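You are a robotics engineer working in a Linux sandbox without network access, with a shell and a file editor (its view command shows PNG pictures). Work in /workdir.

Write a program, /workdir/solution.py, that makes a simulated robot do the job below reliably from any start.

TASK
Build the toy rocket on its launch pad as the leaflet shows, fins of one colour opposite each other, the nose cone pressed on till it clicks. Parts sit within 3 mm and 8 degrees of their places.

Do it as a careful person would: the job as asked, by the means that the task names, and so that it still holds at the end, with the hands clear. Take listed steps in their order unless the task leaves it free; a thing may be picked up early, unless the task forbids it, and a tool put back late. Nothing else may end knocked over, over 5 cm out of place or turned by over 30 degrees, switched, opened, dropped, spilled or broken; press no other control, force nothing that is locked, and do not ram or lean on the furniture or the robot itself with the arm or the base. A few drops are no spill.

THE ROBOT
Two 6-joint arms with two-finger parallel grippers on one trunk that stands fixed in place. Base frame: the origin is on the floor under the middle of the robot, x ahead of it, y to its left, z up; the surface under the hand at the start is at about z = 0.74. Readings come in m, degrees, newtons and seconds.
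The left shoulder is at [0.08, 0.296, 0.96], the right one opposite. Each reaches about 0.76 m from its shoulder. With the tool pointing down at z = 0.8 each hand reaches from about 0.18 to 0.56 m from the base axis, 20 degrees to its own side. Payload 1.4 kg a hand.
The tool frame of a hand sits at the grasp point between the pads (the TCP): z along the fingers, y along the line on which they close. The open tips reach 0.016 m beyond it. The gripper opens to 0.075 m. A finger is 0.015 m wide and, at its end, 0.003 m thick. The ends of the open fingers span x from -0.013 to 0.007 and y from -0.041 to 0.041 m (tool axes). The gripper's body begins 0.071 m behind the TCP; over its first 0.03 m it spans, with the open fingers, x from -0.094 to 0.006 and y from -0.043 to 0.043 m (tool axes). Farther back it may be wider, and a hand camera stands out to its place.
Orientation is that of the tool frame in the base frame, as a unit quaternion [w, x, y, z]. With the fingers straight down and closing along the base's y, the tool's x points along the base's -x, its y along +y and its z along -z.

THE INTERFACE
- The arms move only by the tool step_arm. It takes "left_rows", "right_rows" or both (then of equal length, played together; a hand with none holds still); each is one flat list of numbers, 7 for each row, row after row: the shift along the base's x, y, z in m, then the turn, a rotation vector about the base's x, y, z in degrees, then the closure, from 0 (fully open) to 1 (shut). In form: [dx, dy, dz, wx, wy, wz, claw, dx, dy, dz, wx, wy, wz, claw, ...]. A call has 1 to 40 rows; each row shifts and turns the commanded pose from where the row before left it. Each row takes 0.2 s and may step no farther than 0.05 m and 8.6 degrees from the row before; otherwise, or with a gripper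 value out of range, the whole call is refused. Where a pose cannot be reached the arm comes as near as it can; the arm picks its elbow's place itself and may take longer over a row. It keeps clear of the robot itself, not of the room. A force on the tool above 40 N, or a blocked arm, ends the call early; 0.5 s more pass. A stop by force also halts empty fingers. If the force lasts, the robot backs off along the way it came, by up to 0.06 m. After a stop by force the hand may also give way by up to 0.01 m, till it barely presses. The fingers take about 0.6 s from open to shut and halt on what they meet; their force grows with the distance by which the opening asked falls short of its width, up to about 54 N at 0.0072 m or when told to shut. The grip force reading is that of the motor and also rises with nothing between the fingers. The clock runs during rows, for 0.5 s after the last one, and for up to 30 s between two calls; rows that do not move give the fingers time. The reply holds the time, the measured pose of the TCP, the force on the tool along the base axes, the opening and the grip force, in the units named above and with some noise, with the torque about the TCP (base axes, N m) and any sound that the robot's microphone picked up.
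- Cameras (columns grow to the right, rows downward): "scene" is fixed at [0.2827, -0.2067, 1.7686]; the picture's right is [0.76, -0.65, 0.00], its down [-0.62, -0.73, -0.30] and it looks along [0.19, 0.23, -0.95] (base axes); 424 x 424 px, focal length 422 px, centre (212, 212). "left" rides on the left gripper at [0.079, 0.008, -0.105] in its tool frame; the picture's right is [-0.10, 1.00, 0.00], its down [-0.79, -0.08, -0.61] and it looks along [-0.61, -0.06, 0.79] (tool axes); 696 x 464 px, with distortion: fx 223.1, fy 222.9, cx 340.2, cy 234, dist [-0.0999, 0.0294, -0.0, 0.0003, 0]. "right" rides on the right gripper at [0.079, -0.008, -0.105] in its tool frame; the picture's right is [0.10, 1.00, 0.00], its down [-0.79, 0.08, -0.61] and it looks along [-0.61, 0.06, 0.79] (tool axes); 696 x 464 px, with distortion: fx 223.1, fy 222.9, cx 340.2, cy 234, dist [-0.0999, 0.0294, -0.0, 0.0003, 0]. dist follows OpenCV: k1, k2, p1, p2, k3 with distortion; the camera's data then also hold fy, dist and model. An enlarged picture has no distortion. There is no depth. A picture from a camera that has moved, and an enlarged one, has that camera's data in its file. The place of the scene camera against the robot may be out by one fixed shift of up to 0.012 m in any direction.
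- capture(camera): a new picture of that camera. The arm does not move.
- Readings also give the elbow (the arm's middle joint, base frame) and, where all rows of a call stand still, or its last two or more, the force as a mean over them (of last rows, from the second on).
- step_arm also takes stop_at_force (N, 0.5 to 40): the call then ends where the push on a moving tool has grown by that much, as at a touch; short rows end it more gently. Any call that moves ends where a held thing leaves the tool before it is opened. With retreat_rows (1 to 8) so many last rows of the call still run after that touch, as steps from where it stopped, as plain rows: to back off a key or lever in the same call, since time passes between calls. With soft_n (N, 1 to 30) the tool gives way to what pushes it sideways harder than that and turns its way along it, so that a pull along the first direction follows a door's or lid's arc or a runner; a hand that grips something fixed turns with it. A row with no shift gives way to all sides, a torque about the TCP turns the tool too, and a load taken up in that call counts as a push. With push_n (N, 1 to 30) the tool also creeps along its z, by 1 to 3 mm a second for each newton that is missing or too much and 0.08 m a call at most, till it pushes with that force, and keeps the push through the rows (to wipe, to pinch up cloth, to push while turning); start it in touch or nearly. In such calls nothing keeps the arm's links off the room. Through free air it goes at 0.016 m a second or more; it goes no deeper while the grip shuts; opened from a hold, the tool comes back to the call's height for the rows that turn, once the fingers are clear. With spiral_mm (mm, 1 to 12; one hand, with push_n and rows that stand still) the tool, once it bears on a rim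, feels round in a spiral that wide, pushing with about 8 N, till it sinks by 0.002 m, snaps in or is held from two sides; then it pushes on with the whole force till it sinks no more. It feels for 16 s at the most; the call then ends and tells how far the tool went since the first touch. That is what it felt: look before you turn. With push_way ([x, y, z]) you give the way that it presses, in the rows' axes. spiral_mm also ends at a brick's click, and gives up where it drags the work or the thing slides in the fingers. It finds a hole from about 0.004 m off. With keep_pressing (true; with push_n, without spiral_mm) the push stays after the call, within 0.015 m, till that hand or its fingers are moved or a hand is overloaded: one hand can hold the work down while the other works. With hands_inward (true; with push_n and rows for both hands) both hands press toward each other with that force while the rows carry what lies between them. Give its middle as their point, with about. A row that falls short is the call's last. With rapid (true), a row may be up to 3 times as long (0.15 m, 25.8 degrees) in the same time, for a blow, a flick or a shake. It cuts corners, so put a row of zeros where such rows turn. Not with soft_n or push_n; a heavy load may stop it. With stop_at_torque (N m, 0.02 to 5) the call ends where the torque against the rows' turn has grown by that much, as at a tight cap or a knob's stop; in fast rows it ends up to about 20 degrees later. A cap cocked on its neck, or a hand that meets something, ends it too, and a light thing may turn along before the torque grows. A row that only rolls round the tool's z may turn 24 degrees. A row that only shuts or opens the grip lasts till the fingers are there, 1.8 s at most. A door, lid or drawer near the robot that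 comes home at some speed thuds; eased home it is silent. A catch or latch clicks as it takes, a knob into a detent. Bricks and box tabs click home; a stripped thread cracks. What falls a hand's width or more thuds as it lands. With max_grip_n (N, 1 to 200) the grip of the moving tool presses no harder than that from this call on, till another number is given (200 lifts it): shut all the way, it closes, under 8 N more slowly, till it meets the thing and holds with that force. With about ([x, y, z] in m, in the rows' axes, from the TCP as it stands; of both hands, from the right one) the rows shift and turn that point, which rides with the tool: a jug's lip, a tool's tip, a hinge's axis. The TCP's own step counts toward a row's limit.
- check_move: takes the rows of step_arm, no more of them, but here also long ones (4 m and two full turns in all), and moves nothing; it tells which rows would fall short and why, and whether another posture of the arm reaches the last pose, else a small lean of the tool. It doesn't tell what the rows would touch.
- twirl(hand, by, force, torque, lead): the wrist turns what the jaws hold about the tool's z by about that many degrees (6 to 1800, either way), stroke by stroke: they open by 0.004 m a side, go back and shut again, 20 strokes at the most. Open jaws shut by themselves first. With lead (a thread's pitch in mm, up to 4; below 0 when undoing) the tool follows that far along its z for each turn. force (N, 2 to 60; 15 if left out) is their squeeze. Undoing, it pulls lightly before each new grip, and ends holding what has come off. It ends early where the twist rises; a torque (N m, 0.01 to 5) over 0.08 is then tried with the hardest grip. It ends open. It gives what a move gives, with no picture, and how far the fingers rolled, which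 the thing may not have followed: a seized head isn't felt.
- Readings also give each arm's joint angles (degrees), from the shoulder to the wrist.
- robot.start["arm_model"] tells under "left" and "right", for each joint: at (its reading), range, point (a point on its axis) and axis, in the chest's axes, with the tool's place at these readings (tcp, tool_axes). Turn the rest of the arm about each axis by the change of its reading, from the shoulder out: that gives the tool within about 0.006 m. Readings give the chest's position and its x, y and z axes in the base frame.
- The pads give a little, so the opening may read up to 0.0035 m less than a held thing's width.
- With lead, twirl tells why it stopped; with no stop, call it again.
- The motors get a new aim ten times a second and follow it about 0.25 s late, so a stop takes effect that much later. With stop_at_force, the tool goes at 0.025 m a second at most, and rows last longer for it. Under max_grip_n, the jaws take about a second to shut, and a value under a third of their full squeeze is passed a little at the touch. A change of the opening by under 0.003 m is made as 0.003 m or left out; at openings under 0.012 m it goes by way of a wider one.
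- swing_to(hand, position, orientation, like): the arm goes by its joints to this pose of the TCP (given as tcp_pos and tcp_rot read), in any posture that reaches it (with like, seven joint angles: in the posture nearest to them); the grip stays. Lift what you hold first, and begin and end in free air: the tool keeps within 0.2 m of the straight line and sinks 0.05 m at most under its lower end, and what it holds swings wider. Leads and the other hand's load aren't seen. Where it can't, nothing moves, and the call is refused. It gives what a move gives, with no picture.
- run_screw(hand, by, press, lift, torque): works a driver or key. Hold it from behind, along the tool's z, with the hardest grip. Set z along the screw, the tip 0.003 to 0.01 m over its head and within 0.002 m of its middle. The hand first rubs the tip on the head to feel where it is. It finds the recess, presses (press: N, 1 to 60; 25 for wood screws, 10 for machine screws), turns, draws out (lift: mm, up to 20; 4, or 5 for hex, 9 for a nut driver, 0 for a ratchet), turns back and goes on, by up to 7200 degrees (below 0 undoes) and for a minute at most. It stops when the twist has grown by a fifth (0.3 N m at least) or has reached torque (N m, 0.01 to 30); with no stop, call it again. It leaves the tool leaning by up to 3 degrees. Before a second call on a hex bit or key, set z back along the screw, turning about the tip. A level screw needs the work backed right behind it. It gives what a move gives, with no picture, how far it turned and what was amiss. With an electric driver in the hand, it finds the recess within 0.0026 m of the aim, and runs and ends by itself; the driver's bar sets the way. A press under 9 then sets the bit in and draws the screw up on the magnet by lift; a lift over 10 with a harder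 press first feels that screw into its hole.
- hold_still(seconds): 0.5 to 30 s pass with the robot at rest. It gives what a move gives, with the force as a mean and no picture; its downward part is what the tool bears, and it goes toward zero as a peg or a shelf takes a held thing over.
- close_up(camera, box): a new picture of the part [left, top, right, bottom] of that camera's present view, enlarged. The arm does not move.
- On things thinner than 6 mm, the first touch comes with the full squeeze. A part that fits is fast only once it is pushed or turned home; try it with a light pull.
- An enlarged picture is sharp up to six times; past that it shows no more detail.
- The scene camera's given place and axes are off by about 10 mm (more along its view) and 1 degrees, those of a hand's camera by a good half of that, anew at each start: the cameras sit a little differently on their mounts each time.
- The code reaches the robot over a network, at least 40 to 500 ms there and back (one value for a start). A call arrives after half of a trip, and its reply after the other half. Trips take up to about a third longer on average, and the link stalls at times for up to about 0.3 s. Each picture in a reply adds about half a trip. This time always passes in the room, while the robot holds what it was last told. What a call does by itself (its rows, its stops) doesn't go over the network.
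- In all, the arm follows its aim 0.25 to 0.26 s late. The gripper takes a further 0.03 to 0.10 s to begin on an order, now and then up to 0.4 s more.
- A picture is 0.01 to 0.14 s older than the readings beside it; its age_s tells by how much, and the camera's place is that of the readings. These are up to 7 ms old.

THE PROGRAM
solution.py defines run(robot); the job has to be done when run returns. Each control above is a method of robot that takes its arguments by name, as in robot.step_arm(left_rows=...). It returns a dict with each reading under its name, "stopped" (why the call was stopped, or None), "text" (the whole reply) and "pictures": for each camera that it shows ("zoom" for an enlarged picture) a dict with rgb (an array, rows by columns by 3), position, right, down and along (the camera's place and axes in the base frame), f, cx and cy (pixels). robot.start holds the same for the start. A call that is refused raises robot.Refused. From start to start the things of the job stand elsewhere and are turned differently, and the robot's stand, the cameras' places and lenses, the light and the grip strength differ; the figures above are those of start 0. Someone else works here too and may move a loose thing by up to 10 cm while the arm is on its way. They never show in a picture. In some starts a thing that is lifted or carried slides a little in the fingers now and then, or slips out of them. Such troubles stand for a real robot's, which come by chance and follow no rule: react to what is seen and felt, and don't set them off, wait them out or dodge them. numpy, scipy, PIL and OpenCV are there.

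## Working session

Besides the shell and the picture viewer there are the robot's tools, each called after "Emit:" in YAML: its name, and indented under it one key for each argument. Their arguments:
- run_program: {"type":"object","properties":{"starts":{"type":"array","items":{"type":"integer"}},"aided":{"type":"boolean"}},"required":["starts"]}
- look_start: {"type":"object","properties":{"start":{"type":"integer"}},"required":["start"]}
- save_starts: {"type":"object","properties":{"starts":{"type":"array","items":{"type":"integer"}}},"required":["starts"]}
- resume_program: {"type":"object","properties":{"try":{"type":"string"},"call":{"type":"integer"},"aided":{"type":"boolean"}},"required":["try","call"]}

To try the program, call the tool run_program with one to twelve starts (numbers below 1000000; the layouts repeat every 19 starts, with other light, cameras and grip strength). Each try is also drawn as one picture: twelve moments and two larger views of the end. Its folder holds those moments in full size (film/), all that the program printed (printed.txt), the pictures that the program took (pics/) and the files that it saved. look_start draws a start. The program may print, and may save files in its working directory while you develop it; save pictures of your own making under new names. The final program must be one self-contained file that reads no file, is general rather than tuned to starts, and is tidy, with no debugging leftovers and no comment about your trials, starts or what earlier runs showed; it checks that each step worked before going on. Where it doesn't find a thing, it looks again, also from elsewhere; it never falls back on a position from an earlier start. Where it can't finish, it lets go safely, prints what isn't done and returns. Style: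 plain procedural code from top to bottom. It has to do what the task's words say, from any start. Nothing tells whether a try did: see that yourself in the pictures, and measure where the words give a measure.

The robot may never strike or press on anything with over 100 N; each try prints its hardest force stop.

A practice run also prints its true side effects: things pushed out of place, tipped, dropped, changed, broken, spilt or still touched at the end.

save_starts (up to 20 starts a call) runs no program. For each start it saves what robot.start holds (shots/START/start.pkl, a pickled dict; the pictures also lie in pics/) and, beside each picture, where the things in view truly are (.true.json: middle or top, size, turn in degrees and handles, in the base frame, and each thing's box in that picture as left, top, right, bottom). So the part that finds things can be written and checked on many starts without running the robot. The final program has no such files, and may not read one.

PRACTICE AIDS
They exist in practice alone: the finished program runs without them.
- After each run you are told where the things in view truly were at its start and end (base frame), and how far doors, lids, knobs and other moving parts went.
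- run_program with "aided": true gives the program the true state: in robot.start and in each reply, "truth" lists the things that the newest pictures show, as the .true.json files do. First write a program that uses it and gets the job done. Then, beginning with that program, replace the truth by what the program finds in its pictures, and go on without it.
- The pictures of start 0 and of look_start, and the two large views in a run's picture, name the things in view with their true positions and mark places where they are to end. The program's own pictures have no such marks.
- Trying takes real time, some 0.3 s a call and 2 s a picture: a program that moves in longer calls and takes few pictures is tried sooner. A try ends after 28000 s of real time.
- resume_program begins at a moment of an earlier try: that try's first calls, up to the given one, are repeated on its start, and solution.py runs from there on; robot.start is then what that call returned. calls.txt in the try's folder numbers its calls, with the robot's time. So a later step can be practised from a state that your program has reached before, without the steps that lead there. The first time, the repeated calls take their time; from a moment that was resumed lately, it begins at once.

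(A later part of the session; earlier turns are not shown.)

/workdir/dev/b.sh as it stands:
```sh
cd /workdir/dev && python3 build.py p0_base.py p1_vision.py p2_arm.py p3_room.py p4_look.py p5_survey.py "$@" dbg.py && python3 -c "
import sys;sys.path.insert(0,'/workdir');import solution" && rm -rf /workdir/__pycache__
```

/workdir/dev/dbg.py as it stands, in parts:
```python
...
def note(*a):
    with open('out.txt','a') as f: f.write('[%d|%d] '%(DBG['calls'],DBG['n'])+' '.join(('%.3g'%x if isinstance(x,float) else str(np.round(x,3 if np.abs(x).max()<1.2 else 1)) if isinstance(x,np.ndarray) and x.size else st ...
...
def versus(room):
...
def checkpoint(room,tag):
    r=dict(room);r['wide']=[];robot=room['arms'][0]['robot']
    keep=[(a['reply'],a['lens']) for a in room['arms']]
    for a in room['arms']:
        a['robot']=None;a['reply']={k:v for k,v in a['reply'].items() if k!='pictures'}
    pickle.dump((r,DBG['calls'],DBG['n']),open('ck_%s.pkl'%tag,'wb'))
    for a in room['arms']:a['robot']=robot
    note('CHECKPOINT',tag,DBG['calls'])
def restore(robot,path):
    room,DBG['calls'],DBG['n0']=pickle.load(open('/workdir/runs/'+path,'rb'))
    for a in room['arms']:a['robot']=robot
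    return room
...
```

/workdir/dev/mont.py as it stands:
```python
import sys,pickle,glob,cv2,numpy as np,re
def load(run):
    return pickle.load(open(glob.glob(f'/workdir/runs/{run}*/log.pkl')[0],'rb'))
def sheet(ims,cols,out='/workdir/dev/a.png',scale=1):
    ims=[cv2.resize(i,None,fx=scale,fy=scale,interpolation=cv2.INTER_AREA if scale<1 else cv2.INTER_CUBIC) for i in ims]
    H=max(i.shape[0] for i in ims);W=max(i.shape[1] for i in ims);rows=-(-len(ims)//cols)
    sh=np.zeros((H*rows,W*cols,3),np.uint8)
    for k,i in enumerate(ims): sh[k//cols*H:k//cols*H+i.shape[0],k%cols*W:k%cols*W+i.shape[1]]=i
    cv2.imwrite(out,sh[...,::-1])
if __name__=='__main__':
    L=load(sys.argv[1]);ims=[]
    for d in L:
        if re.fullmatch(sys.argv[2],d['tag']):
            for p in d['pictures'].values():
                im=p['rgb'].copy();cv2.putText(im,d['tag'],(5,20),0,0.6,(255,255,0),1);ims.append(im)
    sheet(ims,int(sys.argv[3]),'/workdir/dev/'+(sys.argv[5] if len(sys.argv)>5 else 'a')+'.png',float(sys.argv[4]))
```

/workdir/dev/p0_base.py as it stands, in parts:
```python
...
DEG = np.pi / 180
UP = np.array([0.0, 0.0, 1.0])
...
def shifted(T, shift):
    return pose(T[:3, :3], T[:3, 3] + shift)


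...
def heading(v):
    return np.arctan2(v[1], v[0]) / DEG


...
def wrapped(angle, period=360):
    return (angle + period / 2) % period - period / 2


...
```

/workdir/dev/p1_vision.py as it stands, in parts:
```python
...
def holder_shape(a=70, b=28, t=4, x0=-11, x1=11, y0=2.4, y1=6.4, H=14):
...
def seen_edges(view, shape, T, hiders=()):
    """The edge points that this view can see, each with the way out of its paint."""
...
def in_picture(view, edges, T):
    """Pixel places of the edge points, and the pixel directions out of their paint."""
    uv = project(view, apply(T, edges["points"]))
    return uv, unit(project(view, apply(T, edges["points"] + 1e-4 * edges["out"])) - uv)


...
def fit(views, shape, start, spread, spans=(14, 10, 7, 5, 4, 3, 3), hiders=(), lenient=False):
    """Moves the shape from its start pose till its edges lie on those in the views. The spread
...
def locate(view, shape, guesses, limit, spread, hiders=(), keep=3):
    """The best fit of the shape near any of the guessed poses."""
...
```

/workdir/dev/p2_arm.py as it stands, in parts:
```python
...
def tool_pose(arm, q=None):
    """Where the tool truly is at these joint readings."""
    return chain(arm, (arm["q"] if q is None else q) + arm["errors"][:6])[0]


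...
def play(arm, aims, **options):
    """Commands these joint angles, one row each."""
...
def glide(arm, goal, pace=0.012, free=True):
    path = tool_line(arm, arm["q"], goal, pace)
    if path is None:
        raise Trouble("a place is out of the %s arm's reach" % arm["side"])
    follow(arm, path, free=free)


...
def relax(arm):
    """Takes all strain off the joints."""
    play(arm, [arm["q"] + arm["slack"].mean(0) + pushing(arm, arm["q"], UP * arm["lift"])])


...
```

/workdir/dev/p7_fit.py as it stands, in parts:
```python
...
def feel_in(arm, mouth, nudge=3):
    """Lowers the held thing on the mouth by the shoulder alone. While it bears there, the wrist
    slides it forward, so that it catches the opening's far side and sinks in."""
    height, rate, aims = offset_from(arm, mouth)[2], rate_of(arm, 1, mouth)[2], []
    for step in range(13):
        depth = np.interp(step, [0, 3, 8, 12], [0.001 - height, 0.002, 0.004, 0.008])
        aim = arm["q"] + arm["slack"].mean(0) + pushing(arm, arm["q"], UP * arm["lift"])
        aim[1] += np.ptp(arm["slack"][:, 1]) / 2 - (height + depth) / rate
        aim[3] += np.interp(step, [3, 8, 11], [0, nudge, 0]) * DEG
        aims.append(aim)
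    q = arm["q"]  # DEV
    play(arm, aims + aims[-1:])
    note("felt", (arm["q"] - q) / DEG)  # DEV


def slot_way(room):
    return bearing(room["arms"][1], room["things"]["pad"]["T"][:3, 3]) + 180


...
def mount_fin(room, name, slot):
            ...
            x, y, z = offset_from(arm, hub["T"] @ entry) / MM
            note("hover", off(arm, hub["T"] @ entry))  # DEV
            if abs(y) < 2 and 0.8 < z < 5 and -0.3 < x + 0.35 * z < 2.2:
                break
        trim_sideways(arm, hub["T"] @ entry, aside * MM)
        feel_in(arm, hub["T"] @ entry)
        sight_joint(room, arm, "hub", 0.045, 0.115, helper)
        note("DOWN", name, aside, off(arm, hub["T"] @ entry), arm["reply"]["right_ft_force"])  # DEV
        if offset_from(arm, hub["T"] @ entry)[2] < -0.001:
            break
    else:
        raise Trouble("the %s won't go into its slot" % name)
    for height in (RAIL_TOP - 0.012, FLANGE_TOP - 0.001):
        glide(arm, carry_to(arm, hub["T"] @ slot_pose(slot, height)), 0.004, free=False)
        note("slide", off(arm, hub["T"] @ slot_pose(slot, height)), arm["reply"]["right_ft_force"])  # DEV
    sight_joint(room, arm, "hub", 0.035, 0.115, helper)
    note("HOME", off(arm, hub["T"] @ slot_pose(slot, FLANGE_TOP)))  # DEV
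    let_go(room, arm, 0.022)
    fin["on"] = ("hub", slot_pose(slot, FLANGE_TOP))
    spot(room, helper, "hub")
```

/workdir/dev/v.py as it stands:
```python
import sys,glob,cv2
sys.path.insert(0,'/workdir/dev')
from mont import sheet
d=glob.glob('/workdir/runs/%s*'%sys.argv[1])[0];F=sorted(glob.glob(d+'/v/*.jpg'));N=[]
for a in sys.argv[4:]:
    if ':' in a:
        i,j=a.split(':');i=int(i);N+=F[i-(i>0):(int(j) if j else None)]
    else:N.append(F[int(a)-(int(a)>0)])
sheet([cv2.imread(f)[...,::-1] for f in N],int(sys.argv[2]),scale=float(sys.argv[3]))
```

```bash
cd /workdir && for s in 0 9; do sed -n '/CHECKPOINT hub/,$p' runs/014_start$s/out.txt | grep -v "  sight\|  part" | head -62| cut -c1-130; done; sed -n '/CHECKPOINT hub/,$p' runs/014_start0/out.txt | grep "  sight\|  part"  | head -18 | cut -c1-150
```

```text
[99|56] CHECKPOINT hub 99
[99|56] travel left [0.29 0.36 1.02] routes [17.2] 12.9
[101|56] travel right [ 0.396 -0.065  0.829] routes [35.1] 20
[107|58] at grip yellow fin 1 [-0.469  0.799 -0.593]
[109|58] width 3.2 33.1
[111|59] travel right [0.428 0.029 0.857] routes [9.6] 8.39
[113|59] look from left 0.667
[113|59] travel left [0.374 0.132 0.917] routes [27.5] 20
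[116|61] first seen [10.4  1.7 11.4 -0.1 -3.  -0. ]
[120|63] hover [ 0.3  0.6  2.5  0.  -3.6 -0.1]
[121|63] trim 1 left -0.0729
[122|63] felt [ 0.     0.371 -0.097  0.07   0.     0.   ]
[124|65] DOWN yellow fin 1 0 [ 0.8  0.9 -0.1 -1.2 -3.8 -0.4] [-3.4, -3.0, 2.8]
[128|67] hover [ 0.3 -0.3 -4.   0.9 -4.8  0.6]
[135|69] hover [ 0.8 -1.6  2.5  0.2 -4.2  0.5]
[136|69] trim 1 left 0.183
[137|69] felt [ 0.     0.466 -0.148  0.035  0.    -0.171]
[139|71] DOWN yellow fin 1 0 [ 0.8 -0.   0.4  1.3 -4.3  2.7] [-3.8, -3.4, 3.1]
[146|73] hover [ 0.5 -0.3 -1.   0.1 -4.4 -0.1]
[153|75] hover [ 0.4 -0.4 -0.2  0.2 -4.2  0.1]
[160|77] hover [ 0.5 -0.4  0.5  0.1 -4.2  0.1]
[167|79] hover [ 2.3 -0.4  0.4  0.  -4.6  0.1]
[169|79] trim 2 left 0.0354
[170|79] felt [ 0.     0.141 -0.06   0.003  0.     0.   ]
[172|81] DOWN yellow fin 1 0.4 [ 2.1  0.4  0.4  0.6 -4.5  1.3] [-3.2, -2.8, 2.9]
[177|83] hover [ 0.9 -0.2  1.   0.1 -4.4 -0. ]
[178|83] trim 1 left 0.235
[179|83] felt [ 0.     0.242 -0.068  0.026  0.     0.006]
[181|85] DOWN yellow fin 1 -0.4 [ 1.  -0.6  0.3 -0.1 -4.4 -0.4] [-3.6, -2.8, 3.3]
[188|87] hover [ 0.8 -0.6  0.5  0.  -4.2  0.2]
[195|89] hover [ 0.9 -0.5  0.9  0.  -4.3 -0. ]
[196|89] trim 1 left -0.1
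[197|89] felt [ 0.     0.193 -0.046  0.024  0.007 -0.03 ]
[199|91] DOWN yellow fin 1 0 [ 1.   0.1  0.3  0.5 -4.2  1. ] [-3.1, -2.9, 2.5]
[203|93] hover [ 0.9 -0.7  1.4 -0.1 -4.4 -0.2]
[204|93] trim 1 left 0.0902
[205|93] felt [ 0.     0.24  -0.023  0.     0.    -0.121]
[207|95] DOWN yellow fin 1 0.8 [ 1.1  0.9  0.3  1.  -4.5  1.8] [-2.1, -2.0, 2.1]
[213|97] hover [ 1.2 -0.4  1.5  0.2 -4.3  0. ]
[214|97] trim 1 left -0.0136
[215|97] felt [0.    0.217 0.    0.    0.    0.002]
[217|99] DOWN yellow fin 1 -0.8 [ 1.7 -0.7  0.3 -0.1 -4.4 -0.3] [-1.4, -2.6, 3.2]
[224|101] hover [ 2.2 -0.2  0.4  0.1 -4.4  0.8]
[228|103] hover [ 0.6  0.4  1.9  0.1 -4.1 -0.1]
[229|103] trim 1 left -0.0326
[230|103] felt [0.    0.268 0.    0.123 0.005 0.   ]
[232|105] DOWN yellow fin 1 0 [ 1.8  0.1  0.3 -0.2 -4.4 -0.5] [-1.8, -1.0, 4.2]
[232|105] Traceback (most recent call last):
  File "solution.py", line 1475, in run
    try:_run(Spy(robot))
        ~~~~^^^^^^^^^^^^
  File "solution.py", line 1405, in run
    mount_fin(room,name,first+slot);checkpoint(room,'fin%d'%(k+1))
    ~~~~~~~~~^^^^^^^^^^^^^^^^^^^^^^
  File "solution.py", line 1390, in mount_fin
    raise Trouble("the %s won't go into its slot" % name)
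<run_path>.Trouble: the yellow fin 1 won't go into its slot

[232|105] END 366 29.8
[106|51] CHECKPOINT hub 106
[106|51] travel left [0.29 0.36 1.02] routes [17.2] 13.8
[108|51] travel right [ 0.318 -0.036  0.827] routes [17.5] 14
[113|53] at grip yellow fin 1 [-0.409  0.131 -0.76 ]
[115|53] width 3.4 29.7
[117|54] travel right [0.375 0.047 0.859] routes [10.4] 8.39
[119|54] look from left 1.33
[119|54] travel left [0.309 0.14  0.926] routes [30.5] 20
[122|56] first seen [ 8.6  4.9 13.5 -0.1 -3.2  0.6]
[128|58] hover [ 0.4  0.8  2.6 -0.2 -3.8 -0.5]
[130|58] trim 2 left 0.0704
[131|58] felt [0.    0.36  0.    0.    0.    0.001]
[133|60] DOWN yellow fin 1 0 [ 1.  -0.1  0.5 -0.7 -3.9 -1.4] [-1.3, -2.2, 4.3]
[140|62] hover [ 0.2 -0.3 -3.4  0.  -4.5  1.4]
[147|64] hover [ 0.4 -0.1 -1.2 -0.2 -4.1  0. ]
[154|66] hover [ 0.7  0.4 -0.2 -0.  -3.9 -0.1]
[159|68] hover [ 0.7  0.5  1.2 -0.  -4.2  0. ]
[160|68] trim 1 left -0.201
[161|68] felt [0.    0.229 0.    0.    0.    0.137]
[163|70] DOWN yellow fin 1 0 [ 1.   0.3  0.2 -1.2 -4.3 -0.7] [-0.8, -1.9, 3.9]
[170|72] hover [ 0.4 -0.2 -6.6  0.9 -4.4  0.2]
[177|74] hover [ 0.6 -0.5  0.4  0.2 -4.3  0.2]
[184|76] hover [ 2.2 -1.1  0.5  0.1 -4.2  0.2]
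[191|78] hover [ 1.4 -0.   1.2  0.  -4.1 -0. ]
[192|78] trim 1 left 0.0363
[193|78] felt [ 0.009  0.208  0.     0.     0.    -0.   ]
[195|80] DOWN yellow fin 1 0.4 [ 1.5  0.5  0.4  0.3 -4.2  0.5] [-2.0, -2.0, 4.0]
[199|82] hover [ 2.1 -0.2  0.5 -0.1 -4.4 -0.1]
[206|84] hover [ 1.9 -0.2  0.7 -0.1 -4.3 -0.2]
[210|86] hover [ 1.7 -0.1  0.9  0.  -4.3 -0.1]
[211|86] trim 1 left 0.147
[212|86] felt [0.026 0.249 0.    0.    0.    0.036]
[214|88] DOWN yellow fin 1 -0.4 [ 2.  -0.5  0.4 -0.3 -4.4 -0.5] [-2.1, -1.8, 2.4]
[218|90] hover [ 1.6 -0.4  0.7 -0.2 -4.3 -0.4]
[225|92] hover [ 1.3 -0.3  1.  -0.  -4.3  0. ]
[226|92] trim 1 left 0.126
[227|92] felt [0.    0.193 0.    0.    0.    0.055]
[229|94] DOWN yellow fin 1 0 [ 1.4 -0.2  0.4  0.2 -4.3  0.2] [-1.8, -1.7, 3.6]
[234|96] hover [ 1.2 -0.9  0.7 -0.2 -4.3  0. ]
[238|98] hover [ 1.  -0.9  0.9 -0.2 -4.2  0. ]
[240|98] trim 2 left -0.22
[241|98] felt [ 0.001  0.152  0.    -0.014 -0.064 -0.064]
[243|100] DOWN yellow fin 1 0.8 [ 1.3  0.8  0.4  1.2 -4.2  2.2] [-2.9, -2.8, 3.9]
[250|102] hover [ 1.4 -0.6  0.4  0.  -4.2  0.1]
[257|104] hover [ 1.4 -0.6  0.7  0.  -4.2  0.2]
[264|106] hover [ 1.3 -0.9  0.8 -0.1 -4.2  0. ]
[264|106] trim 0 left 0.102
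[265|106] felt [ 0.     0.2   -0.178  0.    -0.091  0.   ]
[267|108] DOWN yellow fin 1 -0.8 [ 0.9 -1.   0.3 -0.1 -4.1  0. ] [-1.1, -2.1, 4.5]
[274|110] hover [ 1.3 -0.5  0.7  0.1 -4.2  0. ]
[281|112] hover [ 1.  -1.6  1.1 -0.1 -4.1  0.3]
[282|112] trim 1 left -0.033
[283|112] felt [ 0.     0.181  0.     0.     0.    -0.106]
[285|114] DOWN yellow fin 1 0 [ 0.9 -0.   0.5  1.  -4.1  2.3] [-2.6, -3.3, 4.7]
[285|114] Traceback (most recent call last):
  File "solution.py", line 1475, in run
    try:_run(Spy(robot))
        ~~~~^^^^^^^^^^^^
  File "solution.py", line 1405, in run
    mount_fin(room,name,first+slot);checkpoint(room,'fin%d'%(k+1))
    ~~~~~~~~~^^^^^^^^^^^^^^^^^^^^^^
  File "solution.py", line 1390, in mount_fin
[103|57]   sight yellow fin 1 right [0.858] [ 2.  -0.3  3.9 -0.6 -0.7  0.3]
[105|58]   sight yellow fin 1 right [0.818] [-0.4 -0.9 -0.2 -0.2  3.6 -0. ]
[111|59]   sight yellow fin 1 right [0.723] [ 0.6  0.   0.7 -0.3 -1.2 -0.3]
[115|60]   sight hub left [0.922] [-0.3 -1.5 -1.4 -0.4 -0.1 -0.4]
[116|61]   sight hub right [0.925] [-0.9  4.   4.6  0.9 -0.3  0.6]
[116|61]   part 0.741 [-1.  -1.1  0.7  1.1 -1.3 -0.1] [-2.5 -0.1 37.3]
[119|62]   sight hub left [0.908] [ 0.  -2.  -0.8 -0.8  0.3 -0.7]
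[120|63]   sight hub right [0.911] [-0.1  2.   1.   0.4  0.   0.6]
[120|63]   part 0.832 [ 0.301  0.326  0.233 -0.204  0.083  0.072] [-3.  -0.  37.3]
[123|64]   sight hub left [0.911] [-0.001 -1.126 -0.482 -0.443 -0.053 -0.543]
[124|65]   sight hub right [0.898] [-1.4 -0.1  0.4  0.4  0.1 -0.3]
[124|65]   part 0.834 [-0.  -0.7  7.   1.  -0.  -0.5] [-5.7 -0.4 30.9]
[127|66]   sight hub left [0.886] [-0.03  -0.706 -0.283 -0.323 -0.    -0.671]
[128|67]   sight hub right [0.893] [ 0.4  1.3  0.6  0.4 -0.1  0.7]
[128|67]   part 0.782 [ 0.   0.5 -7.  -1.   0.   0.6] [-2.9  0.  37.2]
[134|68]   sight hub left [0.91] [-0.299 -0.95  -0.268 -0.486  0.047 -1.001]
[135|69]   sight hub right [0.9] [0.594 0.689 0.397 0.6   0.025 0.555]
[135|69]   part 0.821 [ 0.082 -0.011  0.003  0.011 -0.066 -0.064] [-2.9 -0.  37.3]
```

```bash
cd /workdir/dev && python3 - <<'E'
s=open('p7_fit.py').read()
s=s.replace("aim[3] += np.interp(step, [3, 8, 11], [0, nudge, 0]) * DEG","aim[3] -= np.interp(step, [3, 8, 11], [0, nudge, 0]) * DEG")
s=s.replace('''    play(arm, aims + aims[-1:])
    note("felt", (arm["q"] - q) / DEG)  # DEV
''','''    play(arm, aims + aims[-1:] * 3)
    note("felt", (arm["q"] - q) / DEG, arm["reply"][arm["side"] + "_ft_force"])  # DEV
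    relax(arm)
''')
s=s.replace('''< -0.001:
            break
''','''< -0.001:
            break
        glide(arm, shifted(tool_pose(arm), 0.009 * UP), free=False)
''')
open('p7_fit.py','w').write(s)
E
cat > x7.py <<'E'
def run(robot):
    room=restore(robot,'014_start0/ck_hub.pkl')
    first=round(wrapped(slot_way(room)-heading(room['things']['hub']['T'][:3,0]))/90)
    for k,(name,slot) in enumerate((('yellow fin 1',0),('yellow fin 2',2),('blue fin 1',1),('blue fin 2',3))):
        mount_fin(room,name,first+slot);checkpoint(room,'fin%d'%(k+1))
    versus(room)
E
sh b.sh p6_grip.py p7_fit.py x7.py
```

```text
(no output)
```

Emit:
resume_program:
  try: "014_start0"
  call: 99

```text
start 0: the program ran to its end; ended at 340 s after 141 calls; force stops 0; side effects: none; picture: runs/015_start0/film.png
truly, at the start (base frame, m): launch pad middle [0.506, 0.139, 0.791], turned -101.0 degrees; fin hub middle [0.334, 0.049, 0.782], turned 176.0 degrees; yellow rocket fin middle [0.432, -0.074, 0.775], turned 178.0 degrees; blue rocket fin middle [0.431, -0.11, 0.775], turned 178.0 degrees; yellow rocket fin middle [0.43, -0.146, 0.775], turned 178.0 degrees; blue rocket fin middle [0.428, -0.182, 0.775], turned 178.0 degrees; rocket body tube middle [0.505, 0.363, 0.796], turned -22.0 degrees; nose cone middle [0.331, 0.306, 0.769], turned -128.0 degrees; green project board middle [0.426, 0.062, 0.744], turned -92.0 degrees; fin holder middle [0.429, -0.128, 0.756], turned -92.0 degrees
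truly, at the end (base frame, m): launch pad middle [0.464, 0.053, 0.791], turned -117.0 degrees; fin hub middle [0.464, 0.053, 0.796], turned 131.0 degrees; yellow rocket fin middle [0.44, 0.082, 0.789], turned 131.0 degrees; blue rocket fin middle [0.43, -0.109, 0.775], turned 177.0 degrees; yellow rocket fin middle [0.434, -0.013, 0.755], turned -163.0 degrees; blue rocket fin middle [0.428, -0.182, 0.775], turned 177.0 degrees; rocket body tube middle [0.505, 0.363, 0.796], turned -22.0 degrees; nose cone middle [0.331, 0.306, 0.769], turned -128.0 degrees; green project board middle [0.426, 0.062, 0.744], turned -92.0 degrees; fin holder middle [0.428, -0.128, 0.756], turned -93.0 degrees; rocket leaflet middle [0.772, -0.054, 0.873], turned -73.0 degrees
int(room,'fin%d'%(k+1))
    ~~~~~~~~~^^^^^^^^^^^^^^^^^^^^^^
  File "solution.py", line 1365, in mount_fin
    present_slot(room, slot)
    ~~~~~~~~~~~~^^^^^^^^^^^^
  File "solution.py", line 1353, in present_slot
    let_go(room, arm, 0.045)
    ~~~~~~^^^^^^^^^^^^^^^^^^
  File "solution.py", line 1165, in let_go
    glide(arm, backed(tool_pose(arm), 0.05), free=False)
    ~~~~~^^^^^^^^^^^^^^^^^^^^^^^^^^^^^^^^^^^^^^^^^^^^^^^
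  File "solution.py", line 594, in glide
    raise Trouble("a place is out of the %s arm's reach" % arm["side"])
<run_path>.Trouble: a place is out of the left arm's reach
```

```bash
cd /workdir && grep -v "  sight\|  part\|travel\|look from" runs/015_start0/out.txt | head -90| cut -c1-130
```

```text
[111|2] at grip yellow fin 1 [-1.3 -0.7 -1.2]
[113|2] width 3.2 33.9
[120|5] first seen [ 8.2  2.8 11.9 -0.  -3.  -0.3]
[125|7] hover [ 0.4 -0.5  2.8  0.1 -4.  -0.2]
[126|7] trim 1 left 0.128
[127|7] felt [ 0.   1.4 -0.  -0.6  0.  -0.2] [-1.9, -2.3, -0.1]
[130|9] DOWN yellow fin 1 0 [ 0.2  0.1 -7.9  0.4 -5.2  0.2] [-0.3, -0.2, -0.2]
[131|9] slide [-0.4  0.3 -4.8 -0.1 -0.5  0.1] [2.5, 1.6, -1.1]
[132|9] slide [-0.8 -0.   9.4  0.1  0.2 -0. ] [-2.0, -1.7, 4.0]
[134|11] HOME [-0.7  0.1  8.3  0.3  1.1  0.6]
[138|12] CHECKPOINT fin1 138
[138|12] turn hub 97.8 left 179
[154|14] at grip hub [ 0.159 -0.27   0.504]
[156|14] width 28.2 16.4
[161|15] turned; off by 3.55
[173|17] at grip yellow fin 2 [-1.6 -1.2  0.1]
[175|17] width 13.8 29
[176|17]   >> step_arm {} stopped in row 5 (right hand): the held thing left the tool; the commanded pose is now the measured one 
[182|20] first seen [ 10.1  -0.6 -11.6   0.7  -4.2  -0.9]
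[189|22] hover [  9.2  -2.9 -24.8   0.   -4.8   1.9]
[196|24] hover [  7.9   0.2 -23.1   0.4  -5.6  -0.3]
[203|26] hover [  8.7  -0.4 -21.3   0.3  -5.    0.3]
[210|28] hover [  7.2  -0.7 -16.3   0.4  -5.3   0.1]
[211|28] trim 1 left -0.0634
[212|28] felt [ 0.1  1.1  0.9 -1.6  0.1 -0.1] [0.7, -0.1, 0.1]
[215|30] DOWN yellow fin 2 0 [  8.6  -0.  -31.4   0.9  -5.4   0.8] [0.0, -0.5, 1.4]
[216|30] slide [  5.2  -1.  -20.2   0.2  -1.    0.2] [1.8, 2.0, 0.1]
[217|30] slide [ 6.4 -1.3 -4.4  0.2 -1.2  0.2] [-4.3, -4.2, 11.2]
[219|32] HOME [ 7.6 -0.3 -4.   0.4 -1.1  1. ]
[223|33] CHECKPOINT fin2 223
[223|33] turn hub 100 left 94.4
[235|35] at grip hub [-0.535 -0.149 -0.66 ]
[237|35] width 27.8 16.2
[240|35] Traceback (most recent call last):
  File "solution.py", line 1477, in run
    try:_run(Spy(robot))
        ~~~~^^^^^^^^^^^^
  File "solution.py", line 1407, in run
    mount_fin(room,name,first+slot);checkpoint(room,'fin%d'%(k+1))
    ~~~~~~~~~^^^^^^^^^^^^^^^^^^^^^^
  File "solution.py", line 1365, in mount_fin
    present_slot(room, slot)
    ~~~~~~~~~~~~^^^^^^^^^^^^
  File "solution.py", line 1353, in present_slot
    let_go(room, arm, 0.045)
    ~~~~~~^^^^^^^^^^^^^^^^^^
  File "solution.py", line 1165, in let_go
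    glide(arm, backed(tool_pose(arm), 0.05), free=False)
    ~~~~~^^^^^^^^^^^^^^^^^^^^^^^^^^^^^^^^^^^^^^^^^^^^^^^
  File "solution.py", line 594, in glide
    raise Trouble("a place is out of the %s arm's reach" % arm["side"])
<run_path>.Trouble: a place is out of the left arm's reach

[240|35] END 279 10.1
```

```bash
cd /workdir && grep "  sight\|travel" runs/015_start0/out.txt | sed -n '12,30p' | cut -c1-150; python3 dev/v.py 015 3 0.75 10:18
```

```text
[129|8]   sight hub left [0.927] [-0.4 -1.4 -0.3 -0.1 -0.5  0.2]
[130|9]   sight hub right [0.927] [-0.128  0.861 -0.186  0.311 -0.036  0.375]
[133|10]   sight hub left [0.867] [-1.105 -1.076  0.05  -0.707  0.778 -0.283]
[134|11]   sight hub right [0.917] [ 0.645  0.425 -1.109 -0.05   0.195 -0.262]
[138|12]   sight hub left [0.917] [ 0.025 -0.209  1.09  -0.03  -0.263  0.351]
[138|12] travel right [ 0.29 -0.36  1.02] routes [31.1] 20
[140|12] travel left [0.463 0.061 0.889] routes [40.8] 20
[142|13]   sight hub left [0.795 0.453 0.519 0.449 0.509 0.475] [-2.   2.5  1.1 -0.2  0.1 -0.2]
[149|14]   sight hub left [0.836] [ 0.275  0.579 -0.1   -0.13   0.117  0.221]
[161|15]   sight hub left [0.855] [-2.2  1.8  0.9  0.5  1.7 -2.9]
[161|15] travel left [0.29 0.36 1.02] routes [26.] 20
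[163|15] travel right [ 0.395 -0.138  0.829] routes [38.] 20
[165|16]   sight yellow fin 2 right [0.887] [ 5.2  1.8  0.  -0.1 -0.8  0. ]
[167|17]   sight yellow fin 2 right [0.77] [-0.3 -1.5 -3.3 -0.2  1.4 -0.2]
[177|18]   sight yellow fin 2 right [0.838] [-6.1  0.2 -2.8  0.2  0.3  0. ]
[177|18] travel right [0.431 0.037 0.859] routes [-2.   9.1] 5.42
[179|18] travel left [0.373 0.134 0.917] routes [20.4] 16.4
[181|19]   sight hub left [0.902] [-0.7 -0.9 -1.9 -0.5  0.3  0.1]
[182|20]   sight hub right [0.902] [-0.6  1.4 -0.   0.2  0.   0.5]
```

View /workdir/dev/a.png

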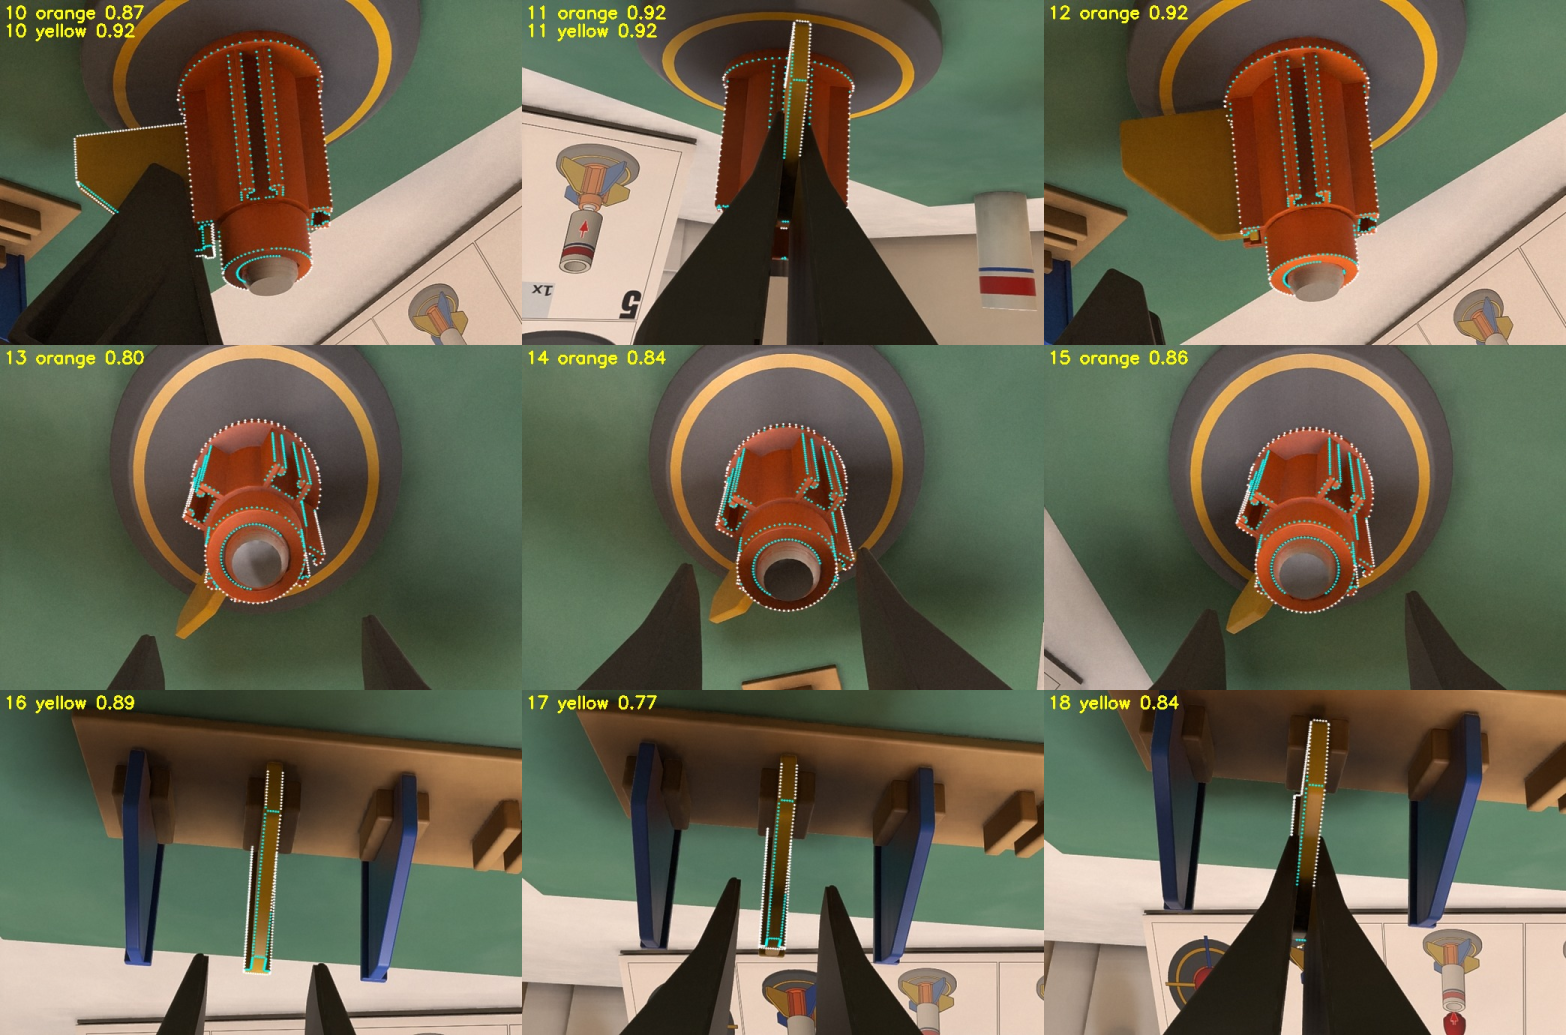

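```bash
cd /workdir/dev && cat > o2.py <<'E'
import sys,glob,pickle
from p5_survey import *
from mont import sheet
np.set_printoptions(precision=2,suppress=True,linewidth=200)
def load(run,n):
    d=glob.glob('/workdir/runs/%s*'%run)[0];F=sorted(glob.glob(d+'/pics/*zoom*.png'));D=pickle.load(open(d+'/dbg.pkl','rb'))['views']
    v=D[n-1];im=cv2.imread(F[n-1-len(D)])[...,::-1]
    return dict(rgb=cv2.GaussianBlur(im.astype(np.float32),(0,0),0.8),raw=im.copy(),maps={},f=v['f'],c=v['c'],T=v['T'],tool=v['tool'],width=v['width'],fits=v['fits'])
def draw(v,m,T,hiders=(),img=None):
    img=v['raw'].copy() if img is None else img;e=seen_edges(v,m,T,hiders);uv,_=in_picture(v,e,T)
    for (x,y),p in zip(uv.clip(-99,999),e['paints']): cv2.circle(img,(int(x*16),int(y*16)),14,(255,255,255) if p else (0,255,255),-1,cv2.LINE_AA,4)
    return img
def room_of(run,tag):
    return pickle.load(open(glob.glob('/workdir/runs/%s*'%run)[0]+'/ck_%s.pkl'%tag,'rb'))[0]
if __name__=='__main__':
    ims=[]
    for run,ck,n in (('014_start0','014_start0',56),('015','014_start0',16),('014_start9','014_start9',51),('014_start9','014_start9',52)):
        v=load(run,n);r=room_of(ck,'hub');h=r['things']['holder'];hid=[(t['shape'],t['T']) for k,t in r['things'].items() if 'fin' in k]
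        T,s=locate(v,holder_shape(),[h['T']],0.014,(0.01,2),hid);T,s=fit([v],holder_shape(),T,(0.01,2),hiders=hid);print(s);ims.append(draw(v,holder_shape(),T,hid))
    sheet(ims,2,scale=1.2)
E
python3 o2.py
```

```text
0.7509594136696177
0.7105193418843689
0.7256393693994815
0.4872099177478045
```

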